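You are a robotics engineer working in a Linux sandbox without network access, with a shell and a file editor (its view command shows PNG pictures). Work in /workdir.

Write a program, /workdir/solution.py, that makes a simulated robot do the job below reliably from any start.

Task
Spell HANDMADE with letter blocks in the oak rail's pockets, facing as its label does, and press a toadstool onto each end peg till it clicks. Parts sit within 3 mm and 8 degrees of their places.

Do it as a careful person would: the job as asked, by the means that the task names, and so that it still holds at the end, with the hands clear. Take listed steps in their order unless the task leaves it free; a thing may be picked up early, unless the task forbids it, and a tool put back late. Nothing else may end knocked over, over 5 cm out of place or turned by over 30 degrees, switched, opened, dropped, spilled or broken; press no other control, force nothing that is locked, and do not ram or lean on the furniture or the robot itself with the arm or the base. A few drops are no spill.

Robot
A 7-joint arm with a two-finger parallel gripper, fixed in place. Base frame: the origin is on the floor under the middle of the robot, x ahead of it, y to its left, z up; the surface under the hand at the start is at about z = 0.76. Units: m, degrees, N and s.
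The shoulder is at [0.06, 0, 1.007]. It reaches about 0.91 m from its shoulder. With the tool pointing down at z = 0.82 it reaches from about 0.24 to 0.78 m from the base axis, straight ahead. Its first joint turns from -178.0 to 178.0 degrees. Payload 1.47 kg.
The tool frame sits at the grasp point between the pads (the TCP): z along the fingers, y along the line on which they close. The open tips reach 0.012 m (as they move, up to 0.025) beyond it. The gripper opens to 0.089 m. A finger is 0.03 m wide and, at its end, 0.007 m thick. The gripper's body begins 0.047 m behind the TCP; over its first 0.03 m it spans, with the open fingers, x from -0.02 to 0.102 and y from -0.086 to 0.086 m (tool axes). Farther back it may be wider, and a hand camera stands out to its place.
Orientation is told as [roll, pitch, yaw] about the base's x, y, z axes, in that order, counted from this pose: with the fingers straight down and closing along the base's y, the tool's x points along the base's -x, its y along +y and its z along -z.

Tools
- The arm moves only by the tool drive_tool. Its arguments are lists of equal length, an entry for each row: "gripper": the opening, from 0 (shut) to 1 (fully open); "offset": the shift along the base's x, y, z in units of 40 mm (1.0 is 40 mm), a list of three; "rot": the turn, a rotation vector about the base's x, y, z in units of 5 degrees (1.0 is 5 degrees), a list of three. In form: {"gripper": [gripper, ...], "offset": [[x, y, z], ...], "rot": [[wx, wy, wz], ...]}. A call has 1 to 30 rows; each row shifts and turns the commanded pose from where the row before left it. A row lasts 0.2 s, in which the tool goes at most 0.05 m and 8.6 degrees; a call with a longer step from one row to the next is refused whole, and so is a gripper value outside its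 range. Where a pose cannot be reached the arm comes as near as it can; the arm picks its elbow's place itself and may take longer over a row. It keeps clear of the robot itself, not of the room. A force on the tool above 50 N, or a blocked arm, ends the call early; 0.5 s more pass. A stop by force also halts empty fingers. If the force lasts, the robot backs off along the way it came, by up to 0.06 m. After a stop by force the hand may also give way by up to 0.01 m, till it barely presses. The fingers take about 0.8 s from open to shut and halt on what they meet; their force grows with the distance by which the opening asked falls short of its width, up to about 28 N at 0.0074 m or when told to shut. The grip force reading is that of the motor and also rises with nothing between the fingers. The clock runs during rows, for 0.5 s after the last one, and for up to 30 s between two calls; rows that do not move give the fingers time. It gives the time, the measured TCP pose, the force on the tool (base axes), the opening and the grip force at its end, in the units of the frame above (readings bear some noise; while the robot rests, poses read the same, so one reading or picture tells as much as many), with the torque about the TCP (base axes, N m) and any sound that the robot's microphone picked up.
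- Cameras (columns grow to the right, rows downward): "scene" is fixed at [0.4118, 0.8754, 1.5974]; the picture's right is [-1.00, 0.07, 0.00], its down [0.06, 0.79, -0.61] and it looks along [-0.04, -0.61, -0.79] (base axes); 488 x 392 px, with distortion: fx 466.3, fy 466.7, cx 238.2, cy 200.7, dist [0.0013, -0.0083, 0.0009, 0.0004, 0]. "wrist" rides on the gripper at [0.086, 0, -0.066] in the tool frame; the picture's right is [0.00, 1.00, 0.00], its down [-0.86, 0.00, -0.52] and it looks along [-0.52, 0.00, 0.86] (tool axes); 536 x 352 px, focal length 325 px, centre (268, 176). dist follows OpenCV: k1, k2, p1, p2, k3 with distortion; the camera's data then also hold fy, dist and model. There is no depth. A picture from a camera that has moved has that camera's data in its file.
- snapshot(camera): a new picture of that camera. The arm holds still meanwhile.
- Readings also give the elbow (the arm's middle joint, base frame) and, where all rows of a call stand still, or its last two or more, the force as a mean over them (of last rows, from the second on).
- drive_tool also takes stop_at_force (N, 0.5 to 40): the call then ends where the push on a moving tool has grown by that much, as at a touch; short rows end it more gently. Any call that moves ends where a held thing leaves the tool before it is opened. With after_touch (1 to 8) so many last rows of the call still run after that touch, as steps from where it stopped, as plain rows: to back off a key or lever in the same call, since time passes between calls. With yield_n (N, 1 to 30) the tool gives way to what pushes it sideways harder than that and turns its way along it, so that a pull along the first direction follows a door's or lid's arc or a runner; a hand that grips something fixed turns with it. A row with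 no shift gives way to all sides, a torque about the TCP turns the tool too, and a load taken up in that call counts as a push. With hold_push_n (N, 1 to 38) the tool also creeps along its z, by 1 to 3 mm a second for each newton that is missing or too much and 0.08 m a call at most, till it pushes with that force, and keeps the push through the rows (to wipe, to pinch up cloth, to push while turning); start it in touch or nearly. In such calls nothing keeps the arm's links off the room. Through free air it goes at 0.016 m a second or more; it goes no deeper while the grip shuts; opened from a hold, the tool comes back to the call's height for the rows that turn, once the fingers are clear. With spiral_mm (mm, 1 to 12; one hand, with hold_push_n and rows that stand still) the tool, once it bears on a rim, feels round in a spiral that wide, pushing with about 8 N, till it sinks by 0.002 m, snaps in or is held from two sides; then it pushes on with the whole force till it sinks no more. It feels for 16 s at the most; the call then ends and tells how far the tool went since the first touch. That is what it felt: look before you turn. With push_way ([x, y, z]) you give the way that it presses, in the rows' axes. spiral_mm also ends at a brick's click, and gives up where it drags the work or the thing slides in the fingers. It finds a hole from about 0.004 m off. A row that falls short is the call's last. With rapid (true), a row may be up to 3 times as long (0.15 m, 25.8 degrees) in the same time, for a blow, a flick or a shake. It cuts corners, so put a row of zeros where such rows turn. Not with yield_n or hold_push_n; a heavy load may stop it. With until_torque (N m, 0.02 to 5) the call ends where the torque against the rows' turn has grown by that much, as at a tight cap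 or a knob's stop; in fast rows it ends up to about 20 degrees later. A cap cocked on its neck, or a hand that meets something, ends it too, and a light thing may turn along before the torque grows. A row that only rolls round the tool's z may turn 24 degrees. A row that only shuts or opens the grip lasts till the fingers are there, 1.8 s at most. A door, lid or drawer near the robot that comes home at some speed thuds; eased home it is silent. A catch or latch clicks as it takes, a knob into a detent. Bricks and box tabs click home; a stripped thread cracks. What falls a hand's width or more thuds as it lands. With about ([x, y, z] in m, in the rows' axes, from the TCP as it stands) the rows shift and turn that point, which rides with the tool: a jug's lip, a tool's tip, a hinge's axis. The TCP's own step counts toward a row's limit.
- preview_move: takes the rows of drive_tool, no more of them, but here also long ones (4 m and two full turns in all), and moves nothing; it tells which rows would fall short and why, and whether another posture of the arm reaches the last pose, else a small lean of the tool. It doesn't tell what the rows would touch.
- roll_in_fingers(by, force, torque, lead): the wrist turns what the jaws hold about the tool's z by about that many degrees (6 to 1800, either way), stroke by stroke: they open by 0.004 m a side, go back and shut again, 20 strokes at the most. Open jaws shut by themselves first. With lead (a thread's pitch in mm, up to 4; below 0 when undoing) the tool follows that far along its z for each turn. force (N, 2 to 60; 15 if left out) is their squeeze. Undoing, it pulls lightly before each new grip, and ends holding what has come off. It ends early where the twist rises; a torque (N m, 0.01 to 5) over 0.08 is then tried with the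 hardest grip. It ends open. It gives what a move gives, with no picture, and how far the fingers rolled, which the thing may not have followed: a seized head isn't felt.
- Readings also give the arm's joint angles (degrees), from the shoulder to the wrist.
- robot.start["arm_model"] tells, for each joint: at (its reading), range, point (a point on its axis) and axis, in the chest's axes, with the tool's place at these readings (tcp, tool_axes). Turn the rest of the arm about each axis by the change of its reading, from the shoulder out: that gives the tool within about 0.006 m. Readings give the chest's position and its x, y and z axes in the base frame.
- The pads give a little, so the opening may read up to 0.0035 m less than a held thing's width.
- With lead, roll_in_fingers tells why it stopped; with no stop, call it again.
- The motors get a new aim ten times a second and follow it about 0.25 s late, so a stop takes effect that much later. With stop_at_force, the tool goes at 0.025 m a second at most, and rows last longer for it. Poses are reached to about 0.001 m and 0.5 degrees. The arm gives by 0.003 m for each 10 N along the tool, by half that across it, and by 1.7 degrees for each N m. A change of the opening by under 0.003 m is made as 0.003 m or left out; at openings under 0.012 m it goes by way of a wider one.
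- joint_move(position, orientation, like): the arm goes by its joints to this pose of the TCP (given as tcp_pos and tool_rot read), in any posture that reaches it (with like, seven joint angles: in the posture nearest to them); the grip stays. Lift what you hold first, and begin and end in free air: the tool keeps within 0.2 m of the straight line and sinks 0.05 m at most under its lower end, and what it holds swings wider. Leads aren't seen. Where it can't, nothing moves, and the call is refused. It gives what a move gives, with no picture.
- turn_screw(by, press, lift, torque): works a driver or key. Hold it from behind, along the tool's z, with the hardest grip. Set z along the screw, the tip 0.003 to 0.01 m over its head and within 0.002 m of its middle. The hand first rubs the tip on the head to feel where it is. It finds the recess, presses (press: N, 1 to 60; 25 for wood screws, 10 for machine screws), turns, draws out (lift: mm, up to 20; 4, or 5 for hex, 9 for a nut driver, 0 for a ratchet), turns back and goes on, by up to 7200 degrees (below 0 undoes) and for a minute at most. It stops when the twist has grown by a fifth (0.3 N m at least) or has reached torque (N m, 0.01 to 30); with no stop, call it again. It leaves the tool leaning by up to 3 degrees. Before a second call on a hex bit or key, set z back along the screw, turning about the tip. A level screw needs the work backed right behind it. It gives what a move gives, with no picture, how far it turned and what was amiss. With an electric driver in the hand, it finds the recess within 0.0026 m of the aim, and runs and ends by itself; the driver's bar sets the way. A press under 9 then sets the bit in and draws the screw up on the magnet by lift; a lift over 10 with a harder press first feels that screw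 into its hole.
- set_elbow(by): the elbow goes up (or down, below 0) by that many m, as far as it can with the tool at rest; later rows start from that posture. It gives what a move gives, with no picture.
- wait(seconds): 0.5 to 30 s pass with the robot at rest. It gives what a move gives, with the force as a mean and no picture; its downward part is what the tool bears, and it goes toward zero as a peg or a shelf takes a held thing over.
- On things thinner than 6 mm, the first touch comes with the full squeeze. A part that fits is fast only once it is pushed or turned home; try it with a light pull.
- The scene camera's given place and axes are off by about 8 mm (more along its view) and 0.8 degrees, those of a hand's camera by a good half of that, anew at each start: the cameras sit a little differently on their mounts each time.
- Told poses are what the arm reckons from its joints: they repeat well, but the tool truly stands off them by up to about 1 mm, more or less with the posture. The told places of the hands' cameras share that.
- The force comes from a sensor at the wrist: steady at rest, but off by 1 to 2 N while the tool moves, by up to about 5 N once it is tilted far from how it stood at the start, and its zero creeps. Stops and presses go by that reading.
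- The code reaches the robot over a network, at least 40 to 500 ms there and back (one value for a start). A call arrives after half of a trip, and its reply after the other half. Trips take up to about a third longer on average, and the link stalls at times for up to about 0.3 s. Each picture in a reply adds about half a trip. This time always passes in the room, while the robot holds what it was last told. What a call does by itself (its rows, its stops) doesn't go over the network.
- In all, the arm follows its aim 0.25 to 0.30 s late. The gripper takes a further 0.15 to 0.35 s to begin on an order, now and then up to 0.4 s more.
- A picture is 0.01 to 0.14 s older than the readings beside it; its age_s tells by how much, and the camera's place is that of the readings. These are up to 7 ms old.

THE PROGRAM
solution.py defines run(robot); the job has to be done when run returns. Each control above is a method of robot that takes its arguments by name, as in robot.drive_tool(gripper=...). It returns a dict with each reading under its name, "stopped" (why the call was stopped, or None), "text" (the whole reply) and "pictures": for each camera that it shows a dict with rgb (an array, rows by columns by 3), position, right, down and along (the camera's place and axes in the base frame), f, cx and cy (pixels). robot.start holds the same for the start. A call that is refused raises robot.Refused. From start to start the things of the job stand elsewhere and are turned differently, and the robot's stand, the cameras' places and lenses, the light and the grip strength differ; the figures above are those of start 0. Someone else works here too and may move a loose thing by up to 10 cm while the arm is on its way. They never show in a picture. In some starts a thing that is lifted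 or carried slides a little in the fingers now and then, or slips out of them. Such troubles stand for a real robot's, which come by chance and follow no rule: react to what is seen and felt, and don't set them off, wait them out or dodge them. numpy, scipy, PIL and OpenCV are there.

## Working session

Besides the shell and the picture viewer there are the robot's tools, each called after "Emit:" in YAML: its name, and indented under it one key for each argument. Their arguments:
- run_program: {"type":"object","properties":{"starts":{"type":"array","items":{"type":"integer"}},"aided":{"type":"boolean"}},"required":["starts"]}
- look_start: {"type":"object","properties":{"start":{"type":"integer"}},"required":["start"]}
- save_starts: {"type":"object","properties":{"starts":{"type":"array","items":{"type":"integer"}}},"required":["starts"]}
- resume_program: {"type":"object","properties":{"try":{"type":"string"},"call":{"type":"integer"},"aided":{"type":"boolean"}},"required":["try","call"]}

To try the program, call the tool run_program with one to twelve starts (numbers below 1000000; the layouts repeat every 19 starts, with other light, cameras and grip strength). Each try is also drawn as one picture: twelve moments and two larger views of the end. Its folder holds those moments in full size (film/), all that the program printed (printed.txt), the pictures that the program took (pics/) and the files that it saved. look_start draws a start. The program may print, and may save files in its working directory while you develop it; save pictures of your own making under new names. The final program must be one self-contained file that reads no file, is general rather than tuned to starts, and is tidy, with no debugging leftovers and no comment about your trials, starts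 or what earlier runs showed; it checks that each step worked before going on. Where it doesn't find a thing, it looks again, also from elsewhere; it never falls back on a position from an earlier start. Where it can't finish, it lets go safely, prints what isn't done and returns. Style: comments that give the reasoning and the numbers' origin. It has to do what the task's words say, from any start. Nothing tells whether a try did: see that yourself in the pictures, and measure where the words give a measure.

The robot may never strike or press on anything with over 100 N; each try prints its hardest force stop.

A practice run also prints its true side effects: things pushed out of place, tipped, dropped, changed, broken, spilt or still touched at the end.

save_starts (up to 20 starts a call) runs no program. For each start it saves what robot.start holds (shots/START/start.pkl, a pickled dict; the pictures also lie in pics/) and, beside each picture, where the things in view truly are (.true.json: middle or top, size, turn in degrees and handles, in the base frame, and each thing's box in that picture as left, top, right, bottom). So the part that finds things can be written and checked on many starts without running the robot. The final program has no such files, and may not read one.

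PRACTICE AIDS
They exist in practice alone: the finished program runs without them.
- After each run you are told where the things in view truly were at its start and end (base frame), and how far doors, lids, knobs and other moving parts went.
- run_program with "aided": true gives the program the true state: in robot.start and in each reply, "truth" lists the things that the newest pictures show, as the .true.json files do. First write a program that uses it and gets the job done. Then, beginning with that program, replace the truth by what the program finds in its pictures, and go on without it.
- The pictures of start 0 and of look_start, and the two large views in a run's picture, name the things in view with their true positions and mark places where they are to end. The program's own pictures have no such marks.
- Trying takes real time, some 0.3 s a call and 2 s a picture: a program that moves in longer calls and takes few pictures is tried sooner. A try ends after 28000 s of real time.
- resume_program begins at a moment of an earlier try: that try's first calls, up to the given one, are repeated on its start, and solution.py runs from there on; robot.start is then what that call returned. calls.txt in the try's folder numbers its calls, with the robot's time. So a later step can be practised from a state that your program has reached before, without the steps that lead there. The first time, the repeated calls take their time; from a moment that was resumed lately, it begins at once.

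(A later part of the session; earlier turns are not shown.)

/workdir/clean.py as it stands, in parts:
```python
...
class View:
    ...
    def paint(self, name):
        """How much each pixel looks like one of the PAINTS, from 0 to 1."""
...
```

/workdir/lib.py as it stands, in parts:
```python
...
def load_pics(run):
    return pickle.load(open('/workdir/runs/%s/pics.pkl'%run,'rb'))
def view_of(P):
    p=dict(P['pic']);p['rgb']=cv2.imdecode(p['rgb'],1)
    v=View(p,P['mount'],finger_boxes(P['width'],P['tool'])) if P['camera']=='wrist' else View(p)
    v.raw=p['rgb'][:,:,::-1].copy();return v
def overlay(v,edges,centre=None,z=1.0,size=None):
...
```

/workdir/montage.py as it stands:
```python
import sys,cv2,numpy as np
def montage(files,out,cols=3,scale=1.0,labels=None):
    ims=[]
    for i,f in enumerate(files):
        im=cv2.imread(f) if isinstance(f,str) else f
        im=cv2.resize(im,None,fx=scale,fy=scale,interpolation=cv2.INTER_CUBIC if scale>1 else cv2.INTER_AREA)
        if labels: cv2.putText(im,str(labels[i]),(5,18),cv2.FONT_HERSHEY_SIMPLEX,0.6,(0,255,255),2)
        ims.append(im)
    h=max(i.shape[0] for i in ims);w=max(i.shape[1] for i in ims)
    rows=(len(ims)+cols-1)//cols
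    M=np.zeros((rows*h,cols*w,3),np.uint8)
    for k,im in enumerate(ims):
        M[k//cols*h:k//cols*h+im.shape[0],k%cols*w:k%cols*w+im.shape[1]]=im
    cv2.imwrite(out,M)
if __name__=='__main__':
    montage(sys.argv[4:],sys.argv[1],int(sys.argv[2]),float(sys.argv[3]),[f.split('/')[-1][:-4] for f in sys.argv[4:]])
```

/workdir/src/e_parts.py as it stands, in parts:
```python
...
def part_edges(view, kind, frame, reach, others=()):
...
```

View /workdir/runs/010_start3/film.png

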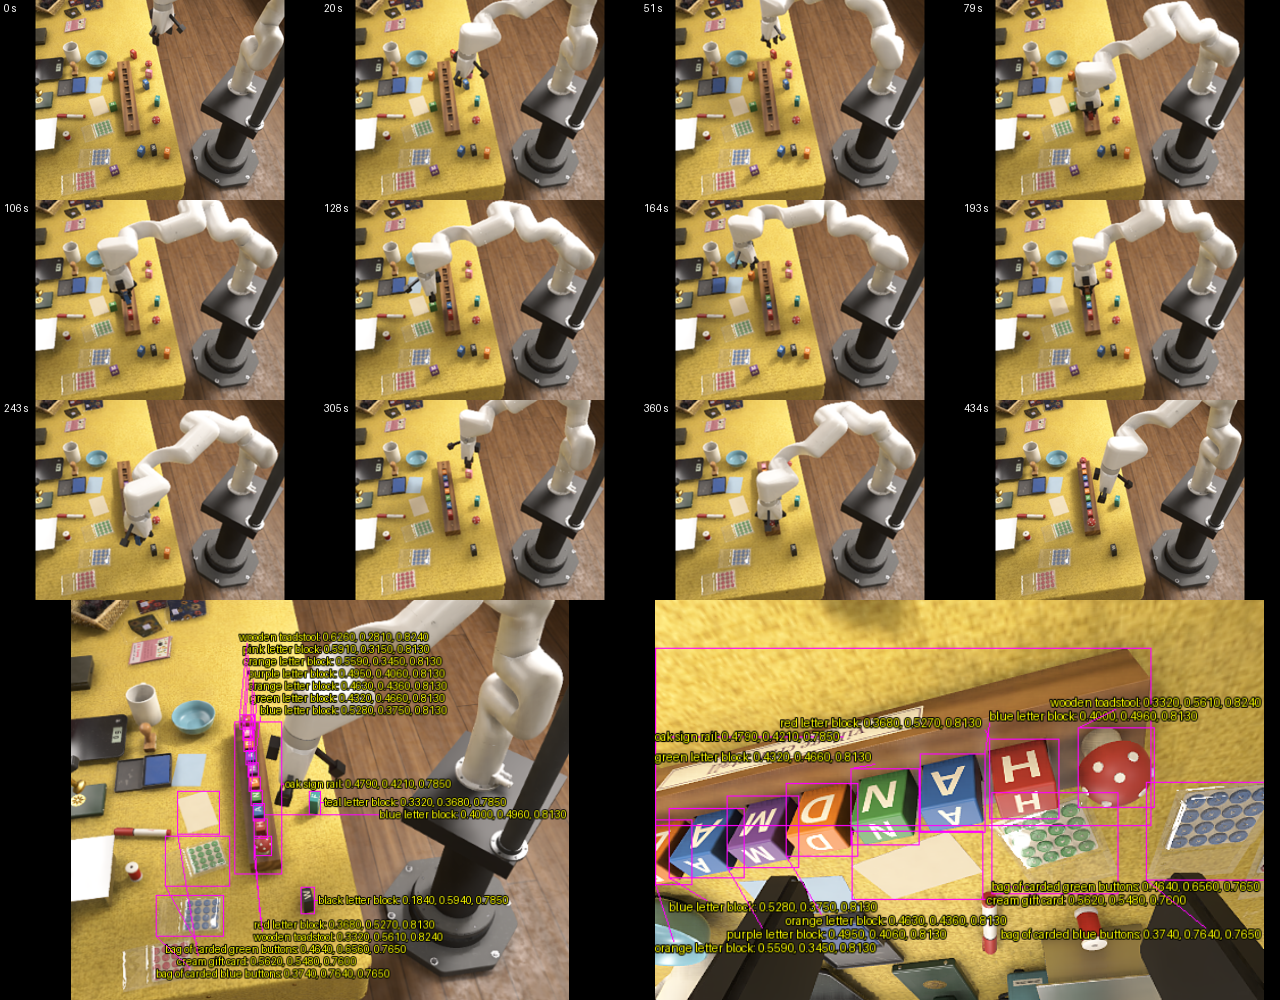

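```bash
cd /workdir && grep -B1 -E "held E slid" runs/010_start5/log.txt | cut -c1-150; cat > t13.py <<'EOF'
from lib import *
from montage import montage
run=sys.argv[1];P=load_pics(run);ims=[]
for n in map(int,sys.argv[2:]):
    v=view_of(P[n]);Q=P[n+1]
    k=[k for k,f,s,h in P[n]['parts'] if h][0]
    f=P[n]['tool']@Q['in_hand']
    ims.append(overlay(v,part_edges(v,k,f,2),np.array([268,250]),2.4,(400,520)))
    ims.append(cv2.cvtColor((cv2.warpAffine(v.paint(k),np.array([[2.4,0,200-2.4*268],[0,2.4,260-2.4*250]]),(400,520))*255).astype(np.uint8),cv2.COLOR_GRAY2BGR))
montage(ims,'v/a.png',4,1.0)
EOF
```

```text
  PIC 51 wrist
    held E slid [-0.7  1.  -0.3] [0.1 0.2 0. ] share 0.93 err [0.9 0.2 0.1] yaw 106/106 tilt 0/0
--
  PIC 52 wrist
    held E slid [ 2.5 -2.1 -0.1] [-0.   0.6 -0. ] share 0.54 err [ 1.7 -2.3  7.8] yaw -44/-43 tilt 11/10
--
  PIC 53 wrist
    held E slid [-2.2 -0.   7.4] [ 0.2 -6.3  0.5] share 0.89 err [0.6 1.1 0.8] yaw -44/-43 tilt 10/10
```

Emit:
run_program:
  starts: [21,23,25,26,28,29,30,31,33,35,36,37]
  aided: true

```text
start 21: the program ran to its end; ended at 394 s after 211 calls; force stops 0; side effects: none; picture: runs/011_start21/film.png
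truly, at the start (base frame, m): oak sign rail middle [0.322, 0.378, 0.785], turned -45.0 degrees; red letter block middle [0.453, 0.103, 0.785], turned -93.0 degrees; blue letter block middle [0.106, 0.544, 0.785], turned -87.0 degrees; green letter block middle [0.292, 0.295, 0.785], turned -163.0 degrees; orange letter block middle [0.57, 0.143, 0.785], turned 151.0 degrees; purple letter block middle [0.442, 0.354, 0.785], turned -137.0 degrees; blue letter block middle [0.339, 0.255, 0.785], turned 177.0 degrees; orange letter block middle [0.128, 0.396, 0.785], turned -105.0 degrees; pink letter block middle [0.271, 0.203, 0.785], turned 149.0 degrees; wooden toadstool middle [0.068, 0.617, 0.783], turned -92.0 degrees; wooden toadstool middle [0.366, 0.191, 0.783], turned -121.0 degrees; teal letter block middle [0.191, 0.297, 0.785], turned -65.0 degrees; black letter block middle [0.042, 0.523, 0.785], turned -39.0 degrees; bag of carded green buttons middle [0.323, 0.585, 0.765], turned -31.0 degrees; cream gift card middle [0.421, 0.477, 0.76], turned -31.0 degrees; bag of carded blue buttons middle [0.233, 0.693, 0.765], turned -50.0 degrees
truly, at the end (base frame, m): oak sign rail middle [0.321, 0.378, 0.785], turned -45.0 degrees; red letter block middle [0.212, 0.487, 0.813], turned -44.0 degrees; blue letter block middle [0.242, 0.456, 0.813], turned -45.0 degrees; green letter block middle [0.274, 0.425, 0.813], turned -44.0 degrees; orange letter block middle [0.398, 0.301, 0.813], turned -45.0 degrees; purple letter block middle [0.336, 0.363, 0.813], turned -44.0 degrees; blue letter block middle [0.368, 0.332, 0.813], turned -44.0 degrees; orange letter block middle [0.305, 0.394, 0.813], turned -45.0 degrees; pink letter block middle [0.43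, 0.27, 0.813], turned -44.0 degrees; wooden toadstool middle [0.177, 0.521, 0.824], turned -54.0 degrees; wooden toadstool middle [0.465, 0.235, 0.824], turned 111.0 degrees; teal letter block middle [0.191, 0.297, 0.785], turned -65.0 degrees; black letter block middle [0.042, 0.523, 0.785], turned -39.0 degrees; bag of carded green buttons middle [0.323, 0.585, 0.765], turned -31.0 degrees; cream gift card middle [0.421, 0.477, 0.76], turned -31.0 degrees; bag of carded blue buttons middle [0.233, 0.693, 0.765], turned -50.0 degrees
HANDMADE is spelt and both toadstools have clicked home.

start 23: the program ran to its end; ended at 483 s after 241 calls; force stops 0; side effects: none; picture: runs/011_start23/film.png
truly, at the start (base frame, m): oak sign rail middle [0.423, 0.356, 0.785], turned -46.0 degrees; red letter block middle [0.649, 0.142, 0.785], turned -16.0 degrees; blue letter block middle [0.322, 0.335, 0.785], turned 87.0 degrees; green letter block middle [0.421, 0.247, 0.785], turned 100.0 degrees; orange letter block middle [0.332, 0.206, 0.785], turned 106.0 degrees; purple letter block middle [0.206, 0.454, 0.785], turned -159.0 degrees; blue letter block middle [0.229, 0.377, 0.785], turned -6.0 degrees; orange letter block middle [0.586, 0.138, 0.785], turned -54.0 degrees; pink letter block middle [0.522, 0.365, 0.785], turned -164.0 degrees; wooden toadstool middle [0.142, 0.421, 0.783], turned -26.0 degrees; wooden toadstool middle [0.416, 0.16, 0.783], turned 159.0 degrees; teal letter block middle [0.297, 0.262, 0.785], turned -65.0 degrees; weighing bowl middle [0.746, 0.223, 0.783], turned -45.0 degrees
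truly, at the end (base frame, m): oak sign rail middle [0.423, 0.355, 0.785], turned -46.0 degrees; red letter block middle [0.318, 0.466, 0.813], turned -46.0 degrees; blue letter block middle [0.347, 0.434, 0.813], turned -46.0 degrees; green letter block middle [0.378, 0.402, 0.813], turned -46.0 degrees; orange letter block middle [0.409, 0.371, 0.813], turned -46.0 degrees; purple letter block middle [0.439, 0.339, 0.813], turned -46.0 degrees; blue letter block middle [0.469, 0.307, 0.813], turned -46.0 degrees; orange letter block middle [0.5, 0.275, 0.813], turned -45.0 degrees; pink letter block middle [0.53, 0.244, 0.813], turned -46.0 degrees; wooden toadstool middle [0.283, 0.502, 0.824], turned 81.0 degrees; wooden toadstool middle [0.564, 0.208, 0.824], turned 131.0 degrees; black letter block middle [0.148, 0.488, 0.785], turned -39.0 degrees; bag of carded green buttons middle [0.429, 0.55, 0.765], turned -31.0 degrees; bag of carded blue buttons middle [0.339, 0.658, 0.765], turned -50.0 degrees; cream gift card middle [0.527, 0.442, 0.76], turned -31.0 degrees; thread spool middle [0.505, 0.661, 0.781], turned -45.0 degrees
D: it slipped out of the fingers
E: there is no room for the fingers
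HANDMADE is spelt and both toadstools have clicked home.

start 25: the program ran to its end; ended at 2153 s after 2099 calls; force stops 0; side effects: none; picture: runs/011_start25/film.png
truly, at the start (base frame, m): oak sign rail middle [0.472, 0.383, 0.785], turned -43.0 degrees; red letter block middle [0.679, 0.067, 0.785], turned 140.0 degrees; blue letter block middle [0.4, 0.317, 0.785], turned 11.0 degrees; green letter block middle [0.337, 0.41, 0.785], turned 154.0 degrees; orange letter block middle [0.502, 0.184, 0.785], turned -175.0 degrees; purple letter block middle [0.224, 0.401, 0.785], turned -123.0 degrees; blue letter block middle [0.262, 0.36, 0.785], turned 9.0 degrees; orange letter block middle [0.199, 0.471, 0.785], turned -133.0 degrees; pink letter block middle [0.619, 0.341, 0.785], turned -19.0 degrees; wooden toadstool middle [0.273, 0.464, 0.783], turned 108.0 degrees; wooden toadstool middle [0.452, 0.257, 0.783], turned -42.0 degrees; teal letter block middle [0.332, 0.297, 0.785], turned -65.0 degrees
truly, at the end (base frame, m): oak sign rail middle [0.472, 0.383, 0.785], turned -43.0 degrees; red letter block middle [0.679, 0.067, 0.785], turned 140.0 degrees; blue letter block middle [0.4, 0.317, 0.785], turned 11.0 degrees; green letter block middle [0.337, 0.41, 0.785], turned 154.0 degrees; orange letter block middle [0.502, 0.184, 0.785], turned -175.0 degrees; purple letter block middle [0.224, 0.401, 0.785], turned -123.0 degrees; blue letter block middle [0.262, 0.36, 0.785], turned 9.0 degrees; orange letter block middle [0.199, 0.471, 0.785], turned -133.0 degrees; pink letter block middle [0.619, 0.341, 0.785], turned -19.0 degrees; wooden toadstool middle [0.273, 0.464, 0.783], turned 108.0 degrees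; wooden toadstool middle [0.452, 0.257, 0.783], turned -42.0 degrees; teal letter block middle [0.332, 0.297, 0.785], turned -65.0 degrees; weighing bowl middle [0.781, 0.258, 0.783], turned -45.0 degrees; blue gift card middle [0.679, 0.389, 0.76], turned -54.0 degrees; cream gift card middle [0.562, 0.478, 0.76], turned -31.0 degrees
close on it as they should
D: the fingers didn't close on it as they should
D: the fingers didn't close on it as they should
D: the fingers didn't close on it as they should
M: the fingers didn't close on it as they should
M: the fingers didn't close on it as they should
M: the fingers didn't close on it as they should
M: the fingers didn't close on it as they should
M: the fingers didn't close on it as they should
M: the fingers didn't close on it as they should
M: the fingers didn't close on it as they should
A: the fingers didn't close on it as they should
A: the fingers didn't close on it as they should
A: the fingers didn't close on it as they should
A: the fingers didn't close on it as they should
A: the fingers didn't close on it as they should
A: the fingers didn't close on it as they should
A: the fingers didn't close on it as they should
D: the fingers didn't close on it as they should
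D: the fingers didn't close on it as they should
D: the fingers didn't close on it as they should
D: the fingers didn't close on it as they should
D: the fingers didn't close on it as they should
D: the fingers didn't close on it as they should
D: the fingers didn't close on it as they should
E: the fingers didn't close on it as they should
E: the fingers didn't close on it as they should
E: the fingers didn't close on it as they should
E: the fingers didn't close on it as they should
E: the fingers didn't close on it as they should
E: the fingers didn't close on it as they should
E: the fingers didn't close on it as they should
toadstool: the fingers didn't close on it as they should
toadstool: the fingers didn't close on it as they should
toadstool: the fingers didn't close on it as they should
toadstool: the fingers didn't close on it as they should
toadstool: the fingers didn't close on it as they should
toadstool: the fingers didn't close on it as they should
toadstool: the fingers didn't close on it as they should
toadstool: the fingers didn't close on it as they should
toadstool: the fingers didn't close on it as they should
toadstool: the fingers didn't close on it as they should
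toadstool: the fingers didn't close on it as they should
toadstool: the fingers didn't close on it as they should
toadstool: the fingers didn't close on it as they should
toadstool: the fingers didn't close on it as they should
Not done: H (place 1), A (place 2), N (place 3), D (place 4), M (place 5), A (place 6), D (place 7), E (place 8), toadstool (place 9), toadstool (place 10)

start 26: the program ran to its end; ended at 475 s after 223 calls; force stops 0; side effects: none; picture: runs/011_start26/film.png
truly, at the start (base frame, m): oak sign rail middle [0.392, 0.449, 0.785], turned -45.0 degrees; red letter block middle [0.542, 0.423, 0.785], turned -124.0 degrees; blue letter block middle [0.083, 0.557, 0.785], turned -82.0 degrees; green letter block middle [0.204, 0.516, 0.785], turned 120.0 degrees; orange letter block middle [0.468, 0.172, 0.785], turned 127.0 degrees; purple letter block middle [0.415, 0.526, 0.785], turned 96.0 degrees; blue letter block middle [0.407, 0.303, 0.785], turned -137.0 degrees; orange letter block middle [0.157, 0.464, 0.785], turned -85.0 degrees; pink letter block middle [0.563, 0.114, 0.785], turned 72.0 degrees; wooden toadstool middle [0.156, 0.687, 0.783], turned 136.0 degrees; wooden toadstool middle [0.458, 0.269, 0.783], turned -151.0 degrees; teal letter block middle [0.261, 0.368, 0.785], turned -65.0 degrees; blue gift card middle [0.608, 0.46, 0.76], turned -54.0 degrees; cream gift card middle [0.491, 0.548, 0.76], turned -31.0 degrees; weighing bowl middle [0.711, 0.329, 0.783], turned -45.0 degrees; bag of carded green buttons middle [0.394, 0.656, 0.765], turned -31.0 degrees
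truly, at the end (base frame, m): oak sign rail middle [0.393, 0.449, 0.785], turned -45.0 degrees; red letter block middle [0.283, 0.557, 0.813], turned -44.0 degrees; blue letter block middle [0.315, 0.526, 0.813], turned -44.0 degrees; green letter block middle [0.346, 0.495, 0.813], turned -45.0 degrees; purple letter block middle [0.408, 0.433, 0.813], turned -45.0 degrees; blue letter block middle [0.44, 0.403, 0.813], turned -44.0 degrees; orange letter block middle [0.377, 0.465, 0.813], turned -44.0 degrees; wooden toadstool middle [0.248, 0.592, 0.824], turned -110.0 degrees; teal letter block middle [0.261, 0.368, 0.785], turned -65.0 degrees; black letter block middle [0.113, 0.594, 0.785], turned -39.0 degrees; bag of carded green buttons middle [0.394, 0.656, 0.765], turned -31.0 degrees; cream gift card middle [0.491, 0.548, 0.76], turned -31.0 degrees; bag of carded blue buttons middle [0.304, 0.764, 0.765], turned -50.0 degrees; thread spool middle [0.47, 0.767, 0.781], turned -45.0 degrees; marker pen middle [0.548, 0.676, 0.769], turned 35.0 degrees; blue gift card middle [0.608, 0.46, 0.76], turned -54.0 degrees
HANDMADE is spelt and both toadstools have clicked home.

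start 28: the program ran to its end; ended at 443 s after 211 calls; force stops 0; side effects: none; picture: runs/011_start28/film.png
truly, at the start (base frame, m): oak sign rail middle [0.284, 0.401, 0.785], turned -45.0 degrees; red letter block middle [0.245, 0.246, 0.785], turned 125.0 degrees; blue letter block middle [0.1, 0.468, 0.785], turned 136.0 degrees; green letter block middle [-0.031, 0.612, 0.785], turned 14.0 degrees; orange letter block middle [0.297, 0.198, 0.785], turned 101.0 degrees; purple letter block middle [0.412, 0.398, 0.785], turned -47.0 degrees; blue letter block middle [0.482, 0.345, 0.785], turned -113.0 degrees; orange letter block middle [0.197, 0.37, 0.785], turned 69.0 degrees; pink letter block middle [0.516, 0.198, 0.785], turned -151.0 degrees; wooden toadstool middle [0.092, 0.601, 0.783], turned -71.0 degrees; wooden toadstool middle [0.464, 0.114, 0.783], turned -99.0 degrees; teal letter block middle [0.155, 0.332, 0.785], turned -65.0 degrees; black letter block middle [0.007, 0.559, 0.785], turned -39.0 degrees; bag of carded green buttons middle [0.288, 0.62, 0.765], turned -31.0 degrees; cream gift card middle [0.385, 0.513, 0.76], turned -31.0 degrees; bag of carded blue buttons middle [0.198, 0.728, 0.765], turned -50.0 degrees
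truly, at the end (base frame, m): oak sign rail middle [0.284, 0.4, 0.785], turned -45.0 degrees; red letter block middle [0.174, 0.508, 0.813], turned -45.0 degrees; blue letter block middle [0.205, 0.477, 0.813], turned -45.0 degrees; green letter block middle [0.236, 0.446, 0.813], turned -44.0 degrees; orange letter block middle [0.362, 0.322, 0.813], turned -45.0 degrees; purple letter block middle [0.299, 0.384, 0.813], turned -45.0 degrees; blue letter block middle [0.33, 0.354, 0.813], turned -44.0 degrees; orange letter block middle [0.268, 0.416, 0.813], turned -45.0 degrees; pink letter block middle [0.393, 0.292, 0.813], turned -44.0 degrees; wooden toadstool middle [0.139, 0.542, 0.824], turned -111.0 degrees; wooden toadstool middle [0.428, 0.257, 0.824], turned 55.0 degrees; teal letter block middle [0.155, 0.332, 0.785], turned -65.0 degrees; black letter block middle [0.007, 0.559, 0.785], turned -39.0 degrees; bag of carded green buttons middle [0.288, 0.62, 0.765], turned -31.0 degrees; cream gift card middle [0.385, 0.513, 0.76], turned -31.0 degrees; bag of carded blue buttons middle [0.198, 0.728, 0.765], turned -50.0 degrees
HANDMADE is spelt and both toadstools have clicked home.

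start 29: the program ran to its end; ended at 515 s after 218 calls; force stops 0; side effects: none; picture: runs/011_start29/film.png
truly, at the start (base frame, m): oak sign rail middle [0.4, 0.375, 0.785], turned -44.0 degrees; red letter block middle [0.574, 0.08, 0.785], turned 6.0 degrees; blue letter block middle [0.273, 0.374, 0.785], turned -168.0 degrees; green letter block middle [0.405, 0.186, 0.785], turned -104.0 degrees; orange letter block middle [0.328, 0.235, 0.785], turned 33.0 degrees; purple letter block middle [0.163, 0.583, 0.785], turned -148.0 degrees; blue letter block middle [0.529, 0.35, 0.785], turned -34.0 degrees; orange letter block middle [0.122, 0.429, 0.785], turned -132.0 degrees; pink letter block middle [0.622, 0.188, 0.785], turned 57.0 degrees; wooden toadstool middle [0.202, 0.353, 0.783], turned 149.0 degrees; wooden toadstool middle [0.517, 0.135, 0.783], turned -132.0 degrees; black letter block middle [0.113, 0.523, 0.785], turned -39.0 degrees; teal letter block middle [0.262, 0.297, 0.785], turned -65.0 degrees
truly, at the end (base frame, m): oak sign rail middle [0.399, 0.374, 0.785], turned -44.0 degrees; red letter block middle [0.289, 0.482, 0.813], turned -44.0 degrees; blue letter block middle [0.321, 0.45, 0.813], turned -44.0 degrees; green letter block middle [0.352, 0.419, 0.813], turned -44.0 degrees; orange letter block middle [0.383, 0.389, 0.813], turned -44.0 degrees; purple letter block middle [0.416, 0.359, 0.813], turned -44.0 degrees; blue letter block middle [0.447, 0.328, 0.813], turned -44.0 degrees; orange letter block middle [0.479, 0.297, 0.813], turned -44.0 degrees; pink letter block middle [0.509, 0.267, 0.813], turned -44.0 degrees; wooden toadstool middle [0.254, 0.515, 0.824], turned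 172.0 degrees; wooden toadstool middle [0.545, 0.232, 0.824], turned 152.0 degrees; teal letter block middle [0.262, 0.297, 0.785], turned -65.0 degrees; black letter block middle [0.113, 0.523, 0.785], turned -39.0 degrees; bag of carded green buttons middle [0.394, 0.585, 0.765], turned -31.0 degrees; cream gift card middle [0.491, 0.477, 0.76], turned -31.0 degrees; bag of carded blue buttons middle [0.304, 0.693, 0.765], turned -50.0 degrees
HANDMADE is spelt and both toadstools have clicked home.

start 30: the program ran to its end; ended at 440 s after 230 calls; force stops 0; side effects: none; picture: runs/011_start30/film.png
truly, at the start (base frame, m): oak sign rail middle [0.463, 0.449, 0.785], turned -45.0 degrees; red letter block middle [0.71, 0.257, 0.785], turned 114.0 degrees; blue letter block middle [0.17, 0.525, 0.785], turned -31.0 degrees; green letter block middle [0.368, 0.444, 0.785], turned 80.0 degrees; orange letter block middle [0.521, 0.251, 0.785], turned 20.0 degrees; purple letter block middle [0.257, 0.549, 0.785], turned 73.0 degrees; blue letter block middle [0.259, 0.464, 0.785], turned 72.0 degrees; orange letter block middle [0.293, 0.419, 0.785], turned -63.0 degrees; pink letter block middle [0.403, 0.302, 0.785], turned -170.0 degrees; wooden toadstool middle [0.263, 0.713, 0.783], turned -148.0 degrees; wooden toadstool middle [0.453, 0.342, 0.783], turned 38.0 degrees; teal letter block middle [0.332, 0.368, 0.785], turned -65.0 degrees
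truly, at the end (base frame, m): oak sign rail middle [0.462, 0.448, 0.785], turned -45.0 degrees; red letter block middle [0.353, 0.556, 0.813], turned -45.0 degrees; blue letter block middle [0.509, 0.402, 0.813], turned -44.0 degrees; green letter block middle [0.416, 0.494, 0.813], turned -45.0 degrees; orange letter block middle [0.54, 0.37, 0.813], turned -44.0 degrees; purple letter block middle [0.478, 0.432, 0.813], turned -45.0 degrees; blue letter block middle [0.384, 0.525, 0.813], turned -45.0 degrees; orange letter block middle [0.446, 0.463, 0.813], turned -44.0 degrees; pink letter block middle [0.572, 0.339, 0.813], turned -44.0 degrees; wooden toadstool middle [0.317, 0.59, 0.824], turned -96.0 degrees; wooden toadstool middle [0.606, 0.305, 0.824], turned 170.0 degrees; teal letter block middle [0.332, 0.368, 0.785], turned -65.0 degrees; black letter block middle [0.184, 0.594, 0.785], turned -39.0 degrees; bag of carded green buttons middle [0.464, 0.656, 0.765], turned -31.0 degrees; cream gift card middle [0.562, 0.548, 0.76], turned -31.0 degrees; bag of carded blue buttons middle [0.374, 0.764, 0.765], turned -50.0 degrees
HANDMADE is spelt and both toadstools have clicked home.

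start 31: the program ran to its end; ended at 425 s after 215 calls; force stops 0; side effects: none; picture: runs/011_start31/film.png
truly, at the start (base frame, m): oak sign rail middle [0.384, 0.397, 0.785], turned -47.0 degrees; red letter block middle [0.207, 0.415, 0.785], turned -130.0 degrees; blue letter block middle [0.128, 0.691, 0.785], turned -138.0 degrees; green letter block middle [0.315, 0.238, 0.785], turned 2.0 degrees; orange letter block middle [0.332, 0.321, 0.785], turned -29.0 degrees; purple letter block middle [0.118, 0.581, 0.785], turned 120.0 degrees; blue letter block middle [0.411, 0.256, 0.785], turned -1.0 degrees; orange letter block middle [0.136, 0.497, 0.785], turned 119.0 degrees; pink letter block middle [0.621, 0.134, 0.785], turned -8.0 degrees; wooden toadstool middle [0.045, 0.512, 0.783], turned -178.0 degrees; wooden toadstool middle [0.496, 0.048, 0.783], turned 19.0 degrees; teal letter block middle [0.226, 0.332, 0.785], turned -65.0 degrees; cream gift card middle [0.456, 0.513, 0.76], turned -31.0 degrees; blue gift card middle [0.573, 0.424, 0.76], turned -54.0 degrees; weighing bowl middle [0.675, 0.293, 0.783], turned -45.0 degrees; bag of carded green buttons middle [0.359, 0.62, 0.765], turned -31.0 degrees
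truly, at the end (base frame, m): oak sign rail middle [0.385, 0.396, 0.785], turned -46.0 degrees; red letter block middle [0.278, 0.508, 0.813], turned -46.0 degrees; blue letter block middle [0.43, 0.348, 0.813], turned -46.0 degrees; green letter block middle [0.339, 0.444, 0.813], turned -47.0 degrees; orange letter block middle [0.37, 0.412, 0.813], turned -47.0 degrees; purple letter block middle [0.4, 0.38, 0.813], turned -46.0 degrees; blue letter block middle [0.309, 0.476, 0.813], turned -47.0 degrees; wooden toadstool middle [0.245, 0.543, 0.824], turned -125.0 degrees; teal letter block middle [0.226, 0.332, 0.785], turned -65.0 degrees; black letter block middle [0.078, 0.559, 0.785], turned -39.0 degrees; bag of carded green buttons middle [0.359, 0.62, 0.765], turned -31.0 degrees; cream gift card middle [0.456, 0.513, 0.76], turned -31.0 degrees; bag of carded blue buttons middle [0.269, 0.728, 0.765], turned -50.0 degrees; blue gift card middle [0.573, 0.424, 0.76], turned -54.0 degrees; marker pen middle [0.513, 0.64, 0.769], turned 35.0 degrees; thread spool middle [0.435, 0.732, 0.781], turned -45.0 degrees
truly, parts that move: kitchen scale tare button slides from 0 (shut) to 2 (open) mm: -0 at the start, -0 to -0 on the way, -0 at the end
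HANDMADE is spelt and both toadstools have clicked home.

start 33: the program ran to its end; ended at 410 s after 217 calls; force stops 0; side effects: none; picture: runs/011_start33/film.png
truly, at the start (base frame, m): oak sign rail middle [0.476, 0.352, 0.785], turned -45.0 degrees; red letter block middle [0.732, 0.168, 0.785], turned 133.0 degrees; blue letter block middle [0.135, 0.554, 0.785], turned 70.0 degrees; green letter block middle [0.467, 0.266, 0.785], turned 145.0 degrees; orange letter block middle [0.67, 0.281, 0.785], turned -81.0 degrees; purple letter block middle [0.13, 0.487, 0.785], turned 139.0 degrees; blue letter block middle [0.509, 0.201, 0.785], turned -96.0 degrees; orange letter block middle [0.227, 0.459, 0.785], turned 128.0 degrees; pink letter block middle [0.516, 0.111, 0.785], turned -16.0 degrees; wooden toadstool middle [0.197, 0.624, 0.783], turned 0.0 degrees; wooden toadstool middle [0.72, 0.084, 0.783], turned -33.0 degrees; teal letter block middle [0.332, 0.297, 0.785], turned -65.0 degrees; cream gift card middle [0.562, 0.478, 0.76], turned -31.0 degrees
truly, at the end (base frame, m): oak sign rail middle [0.476, 0.351, 0.785], turned -45.0 degrees; red letter block middle [0.367, 0.461, 0.813], turned -45.0 degrees; blue letter block middle [0.523, 0.305, 0.813], turned -45.0 degrees; green letter block middle [0.429, 0.398, 0.813], turned -45.0 degrees; orange letter block middle [0.46, 0.366, 0.813], turned -45.0 degrees; purple letter block middle [0.492, 0.336, 0.813], turned -45.0 degrees; blue letter block middle [0.398, 0.429, 0.813], turned -46.0 degrees; orange letter block middle [0.554, 0.274, 0.813], turned -45.0 degrees; pink letter block middle [0.585, 0.242, 0.813], turned -45.0 degrees;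 wooden toadstool middle [0.332, 0.495, 0.824], turned -66.0 degrees; wooden toadstool middle [0.62, 0.208, 0.824], turned -18.0 degrees; teal letter block middle [0.332, 0.297, 0.785], turned -65.0 degrees; black letter block middle [0.184, 0.523, 0.785], turned -39.0 degrees; bag of carded green buttons middle [0.464, 0.585, 0.765], turned -31.0 degrees; cream gift card middle [0.562, 0.478, 0.76], turned -31.0 degrees; bag of carded blue buttons middle [0.374, 0.693, 0.765], turned -50.0 degrees
HANDMADE is spelt and both toadstools have clicked home.

start 35: the program ran to its end; ended at 557 s after 259 calls; force stops 0; side effects: none; picture: runs/011_start35/film.png
truly, at the start (base frame, m): oak sign rail middle [0.475, 0.281, 0.785], turned -44.0 degrees; red letter block middle [0.605, -0.06, 0.785], turned -85.0 degrees; blue letter block middle [0.211, 0.501, 0.785], turned 0.0 degrees; green letter block middle [0.588, 0.287, 0.785], turned 174.0 degrees; orange letter block middle [0.719, -0.018, 0.785], turned 163.0 degrees; purple letter block middle [0.263, 0.468, 0.785], turned 66.0 degrees; blue letter block middle [0.268, 0.261, 0.785], turned -36.0 degrees; orange letter block middle [0.23, 0.413, 0.785], turned -96.0 degrees; pink letter block middle [0.464, 0.128, 0.785], turned -48.0 degrees; wooden toadstool middle [0.128, 0.417, 0.783], turned -173.0 degrees; wooden toadstool middle [0.545, 0.064, 0.783], turned -40.0 degrees; black letter block middle [0.184, 0.453, 0.785], turned -39.0 degrees; teal letter block middle [0.332, 0.226, 0.785], turned -65.0 degrees; bag of carded blue buttons middle [0.375, 0.622, 0.765], turned -50.0 degrees
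truly, at the end (base frame, m): oak sign rail middle [0.474, 0.28, 0.785], turned -44.0 degrees; red letter block middle [0.364, 0.387, 0.813], turned -44.0 degrees; blue letter block middle [0.523, 0.234, 0.813], turned -44.0 degrees; green letter block middle [0.428, 0.326, 0.813], turned -44.0 degrees; orange letter block middle [0.554, 0.203, 0.813], turned -44.0 degrees; purple letter block middle [0.491, 0.265, 0.813], turned -44.0 degrees; blue letter block middle [0.395, 0.356, 0.813], turned -44.0 degrees; orange letter block middle [0.458, 0.295, 0.813], turned -43.0 degrees; pink letter block middle [0.586, 0.173, 0.813], turned -44.0 degrees; wooden toadstool middle [0.328, 0.421, 0.824], turned -126.0 degrees; wooden toadstool middle [0.621, 0.139, 0.824], turned 131.0 degrees; teal letter block middle [0.332, 0.226, 0.785], turned -65.0 degrees; bag of carded green buttons middle [0.464, 0.514, 0.765], turned -31.0 degrees; cream gift card middle [0.562, 0.407, 0.76], turned -31.0 degrees; black letter block middle [0.184, 0.453, 0.785], turned -39.0 degrees; blue gift card middle [0.679, 0.318, 0.76], turned -54.0 degrees
D: it slipped out of the fingers
D: it isn't as it was last seen
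toadstool: there is no room for the fingers
HANDMADE is spelt and both toadstools have clicked home.

start 36: the program ran to its end; ended at 586 s after 243 calls; force stops 0; side effects: none; picture: runs/011_start36/film.png
truly, at the start (base frame, m): oak sign rail middle [0.335, 0.411, 0.785], turned -42.0 degrees; red letter block middle [0.382, 0.212, 0.785], turned -169.0 degrees; blue letter block middle [0.109, 0.482, 0.785], turned 143.0 degrees; green letter block middle [0.113, 0.581, 0.785], turned -81.0 degrees; orange letter block middle [0.636, 0.2, 0.785], turned 137.0 degrees; purple letter block middle [0.394, 0.465, 0.785], turned -43.0 degrees; blue letter block middle [0.271, 0.309, 0.785], turned -7.0 degrees; orange letter block middle [0.17, 0.458, 0.785], turned 56.0 degrees; pink letter block middle [0.471, 0.403, 0.785], turned -108.0 degrees; wooden toadstool middle [-0.025, 0.616, 0.783], turned -46.0 degrees; wooden toadstool middle [0.519, 0.121, 0.783], turned 72.0 degrees; teal letter block middle [0.191, 0.368, 0.785], turned -65.0 degrees; black letter block middle [0.042, 0.594, 0.785], turned -39.0 degrees; cream gift card middle [0.421, 0.548, 0.76], turned -31.0 degrees; bag of carded green buttons middle [0.323, 0.656, 0.765], turned -31.0 degrees
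truly, at the end (base frame, m): oak sign rail middle [0.335, 0.411, 0.785], turned -42.0 degrees; red letter block middle [0.221, 0.513, 0.813], turned -41.0 degrees; blue letter block middle [0.254, 0.484, 0.813], turned -42.0 degrees; green letter block middle [0.286, 0.455, 0.813], turned -42.0 degrees; orange letter block middle [0.418, 0.337, 0.813], turned -42.0 degrees; purple letter block middle [0.352, 0.396, 0.813], turned -42.0 degrees; blue letter block middle [0.385, 0.366, 0.813], turned -42.0 degrees; orange letter block middle [0.319, 0.426, 0.813], turned -42.0 degrees; pink letter block middle [0.45, 0.309, 0.813], turned -42.0 degrees; wooden toadstool middle [0.184, 0.546, 0.824], turned 121.0 degrees; wooden toadstool middle [0.487, 0.276, 0.824], turned -94.0 degrees; teal letter block middle [0.191, 0.368, 0.785], turned -65.0 degrees; black letter block middle [0.042, 0.594, 0.785], turned -39.0 degrees; bag of carded green buttons middle [0.323, 0.656, 0.765], turned -31.0 degrees; cream gift card middle [0.421, 0.548, 0.76], turned -31.0 degrees; bag of carded blue buttons middle [0.233, 0.764, 0.765], turned -50.0 degrees
H: it slipped out of the fingers
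D: it slipped out of the fingers
HANDMADE is spelt and both toadstools have clicked home.

start 37: the program ran to its end; ended at 5807 s after 6717 calls; force stops 0; side effects: sign block8 on the floor; picture: runs/011_start37/film.png
truly, at the start (base frame, m): oak sign rail middle [0.494, 0.348, 0.785], turned -45.0 degrees; red letter block middle [0.716, 0.184, 0.785], turned -99.0 degrees; blue letter block middle [0.262, 0.524, 0.785], turned -146.0 degrees; green letter block middle [0.524, 0.426, 0.785], turned 9.0 degrees; orange letter block middle [0.681, 0.266, 0.785], turned 39.0 degrees; purple letter block middle [0.204, 0.555, 0.785], turned 65.0 degrees; blue letter block middle [0.395, 0.335, 0.785], turned 70.0 degrees; orange letter block middle [0.324, 0.305, 0.785], turned 175.0 degrees; pink letter block middle [0.668, 0.0, 0.785], turned -148.0 degrees; wooden toadstool middle [0.265, 0.369, 0.783], turned -83.0 degrees; wooden toadstool middle [0.506, 0.157, 0.783], turned 22.0 degrees; teal letter block middle [0.368, 0.262, 0.785], turned -65.0 degrees
truly, at the end (base frame, m): oak sign rail middle [0.494, 0.348, 0.785], turned -45.0 degrees; red letter block middle [0.716, 0.184, 0.785], turned -99.0 degrees; blue letter block middle [0.262, 0.524, 0.785], turned -146.0 degrees; green letter block middle [0.524, 0.426, 0.785], turned 9.0 degrees; orange letter block middle [0.681, 0.266, 0.785], turned 39.0 degrees; purple letter block middle [0.204, 0.555, 0.785], turned 65.0 degrees; blue letter block middle [0.398, 0.319, 0.785], turned 90.0 degrees; orange letter block middle [0.173, 0.042, 0.057], turned 83.0 degrees; pink letter block middle [0.596, -0.072, 0.011], turned -73.0 degrees; wooden toadstool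 middle [0.265, 0.369, 0.783], turned -83.0 degrees; wooden toadstool middle [0.506, 0.157, 0.783], turned 22.0 degrees; teal letter block middle [0.368, 0.262, 0.785], turned -65.0 degrees; cream gift card middle [0.597, 0.442, 0.76], turned -31.0 degrees; blue gift card middle [0.714, 0.354, 0.76], turned -54.0 degrees; weighing bowl middle [0.817, 0.223, 0.783], turned -45.0 degrees; bag of carded green buttons middle [0.5, 0.55, 0.765], turned -31.0 degrees
didn't close on it as they should
A: the fingers didn't close on it as they should
N: the fingers didn't close on it as they should
N: the fingers didn't close on it as they should
N: the fingers didn't close on it as they should
N: the fingers didn't close on it as they should
N: the fingers didn't close on it as they should
N: the fingers didn't close on it as they should
N: the fingers didn't close on it as they should
D: no grasp was found
D: no grasp was found
D: no grasp was found
D: no grasp was found
D: no grasp was found
D: no grasp was found
D: no grasp was found
M: the fingers didn't close on it as they should
M: the fingers didn't close on it as they should
M: the fingers didn't close on it as they should
M: the fingers didn't close on it as they should
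M: the fingers didn't close on it as they should
M: the fingers didn't close on it as they should
M: the fingers didn't close on it as they should
A: the fingers didn't close on it as they should
A: the fingers didn't close on it as they should
A: the fingers didn't close on it as they should
A: the fingers didn't close on it as they should
A: the fingers didn't close on it as they should
A: the fingers didn't close on it as they should
A: the fingers didn't close on it as they should
D: no grasp was found
D: no grasp was found
D: no grasp was found
D: no grasp was found
D: no grasp was found
D: no grasp was found
D: no grasp was found
E: none was found
E: none was found
E: none was found
E: none was found
E: none was found
E: none was found
E: none was found
toadstool: the fingers didn't close on it as they should
toadstool: the fingers didn't close on it as they should
toadstool: the fingers didn't close on it as they should
toadstool: the fingers didn't close on it as they should
toadstool: the fingers didn't close on it as they should
toadstool: the fingers didn't close on it as they should
toadstool: the fingers didn't close on it as they should
toadstool: the fingers didn't close on it as they should
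toadstool: the fingers didn't close on it as they should
toadstool: the fingers didn't close on it as they should
toadstool: the fingers didn't close on it as they should
toadstool: the fingers didn't close on it as they should
toadstool: the fingers didn't close on it as they should
toadstool: the fingers didn't close on it as they should
Not done: H (place 1), A (place 2), N (place 3), D (place 4), M (place 5), A (place 6), D (place 7), E (place 8), toadstool (place 9), toadstool (place 10)
```

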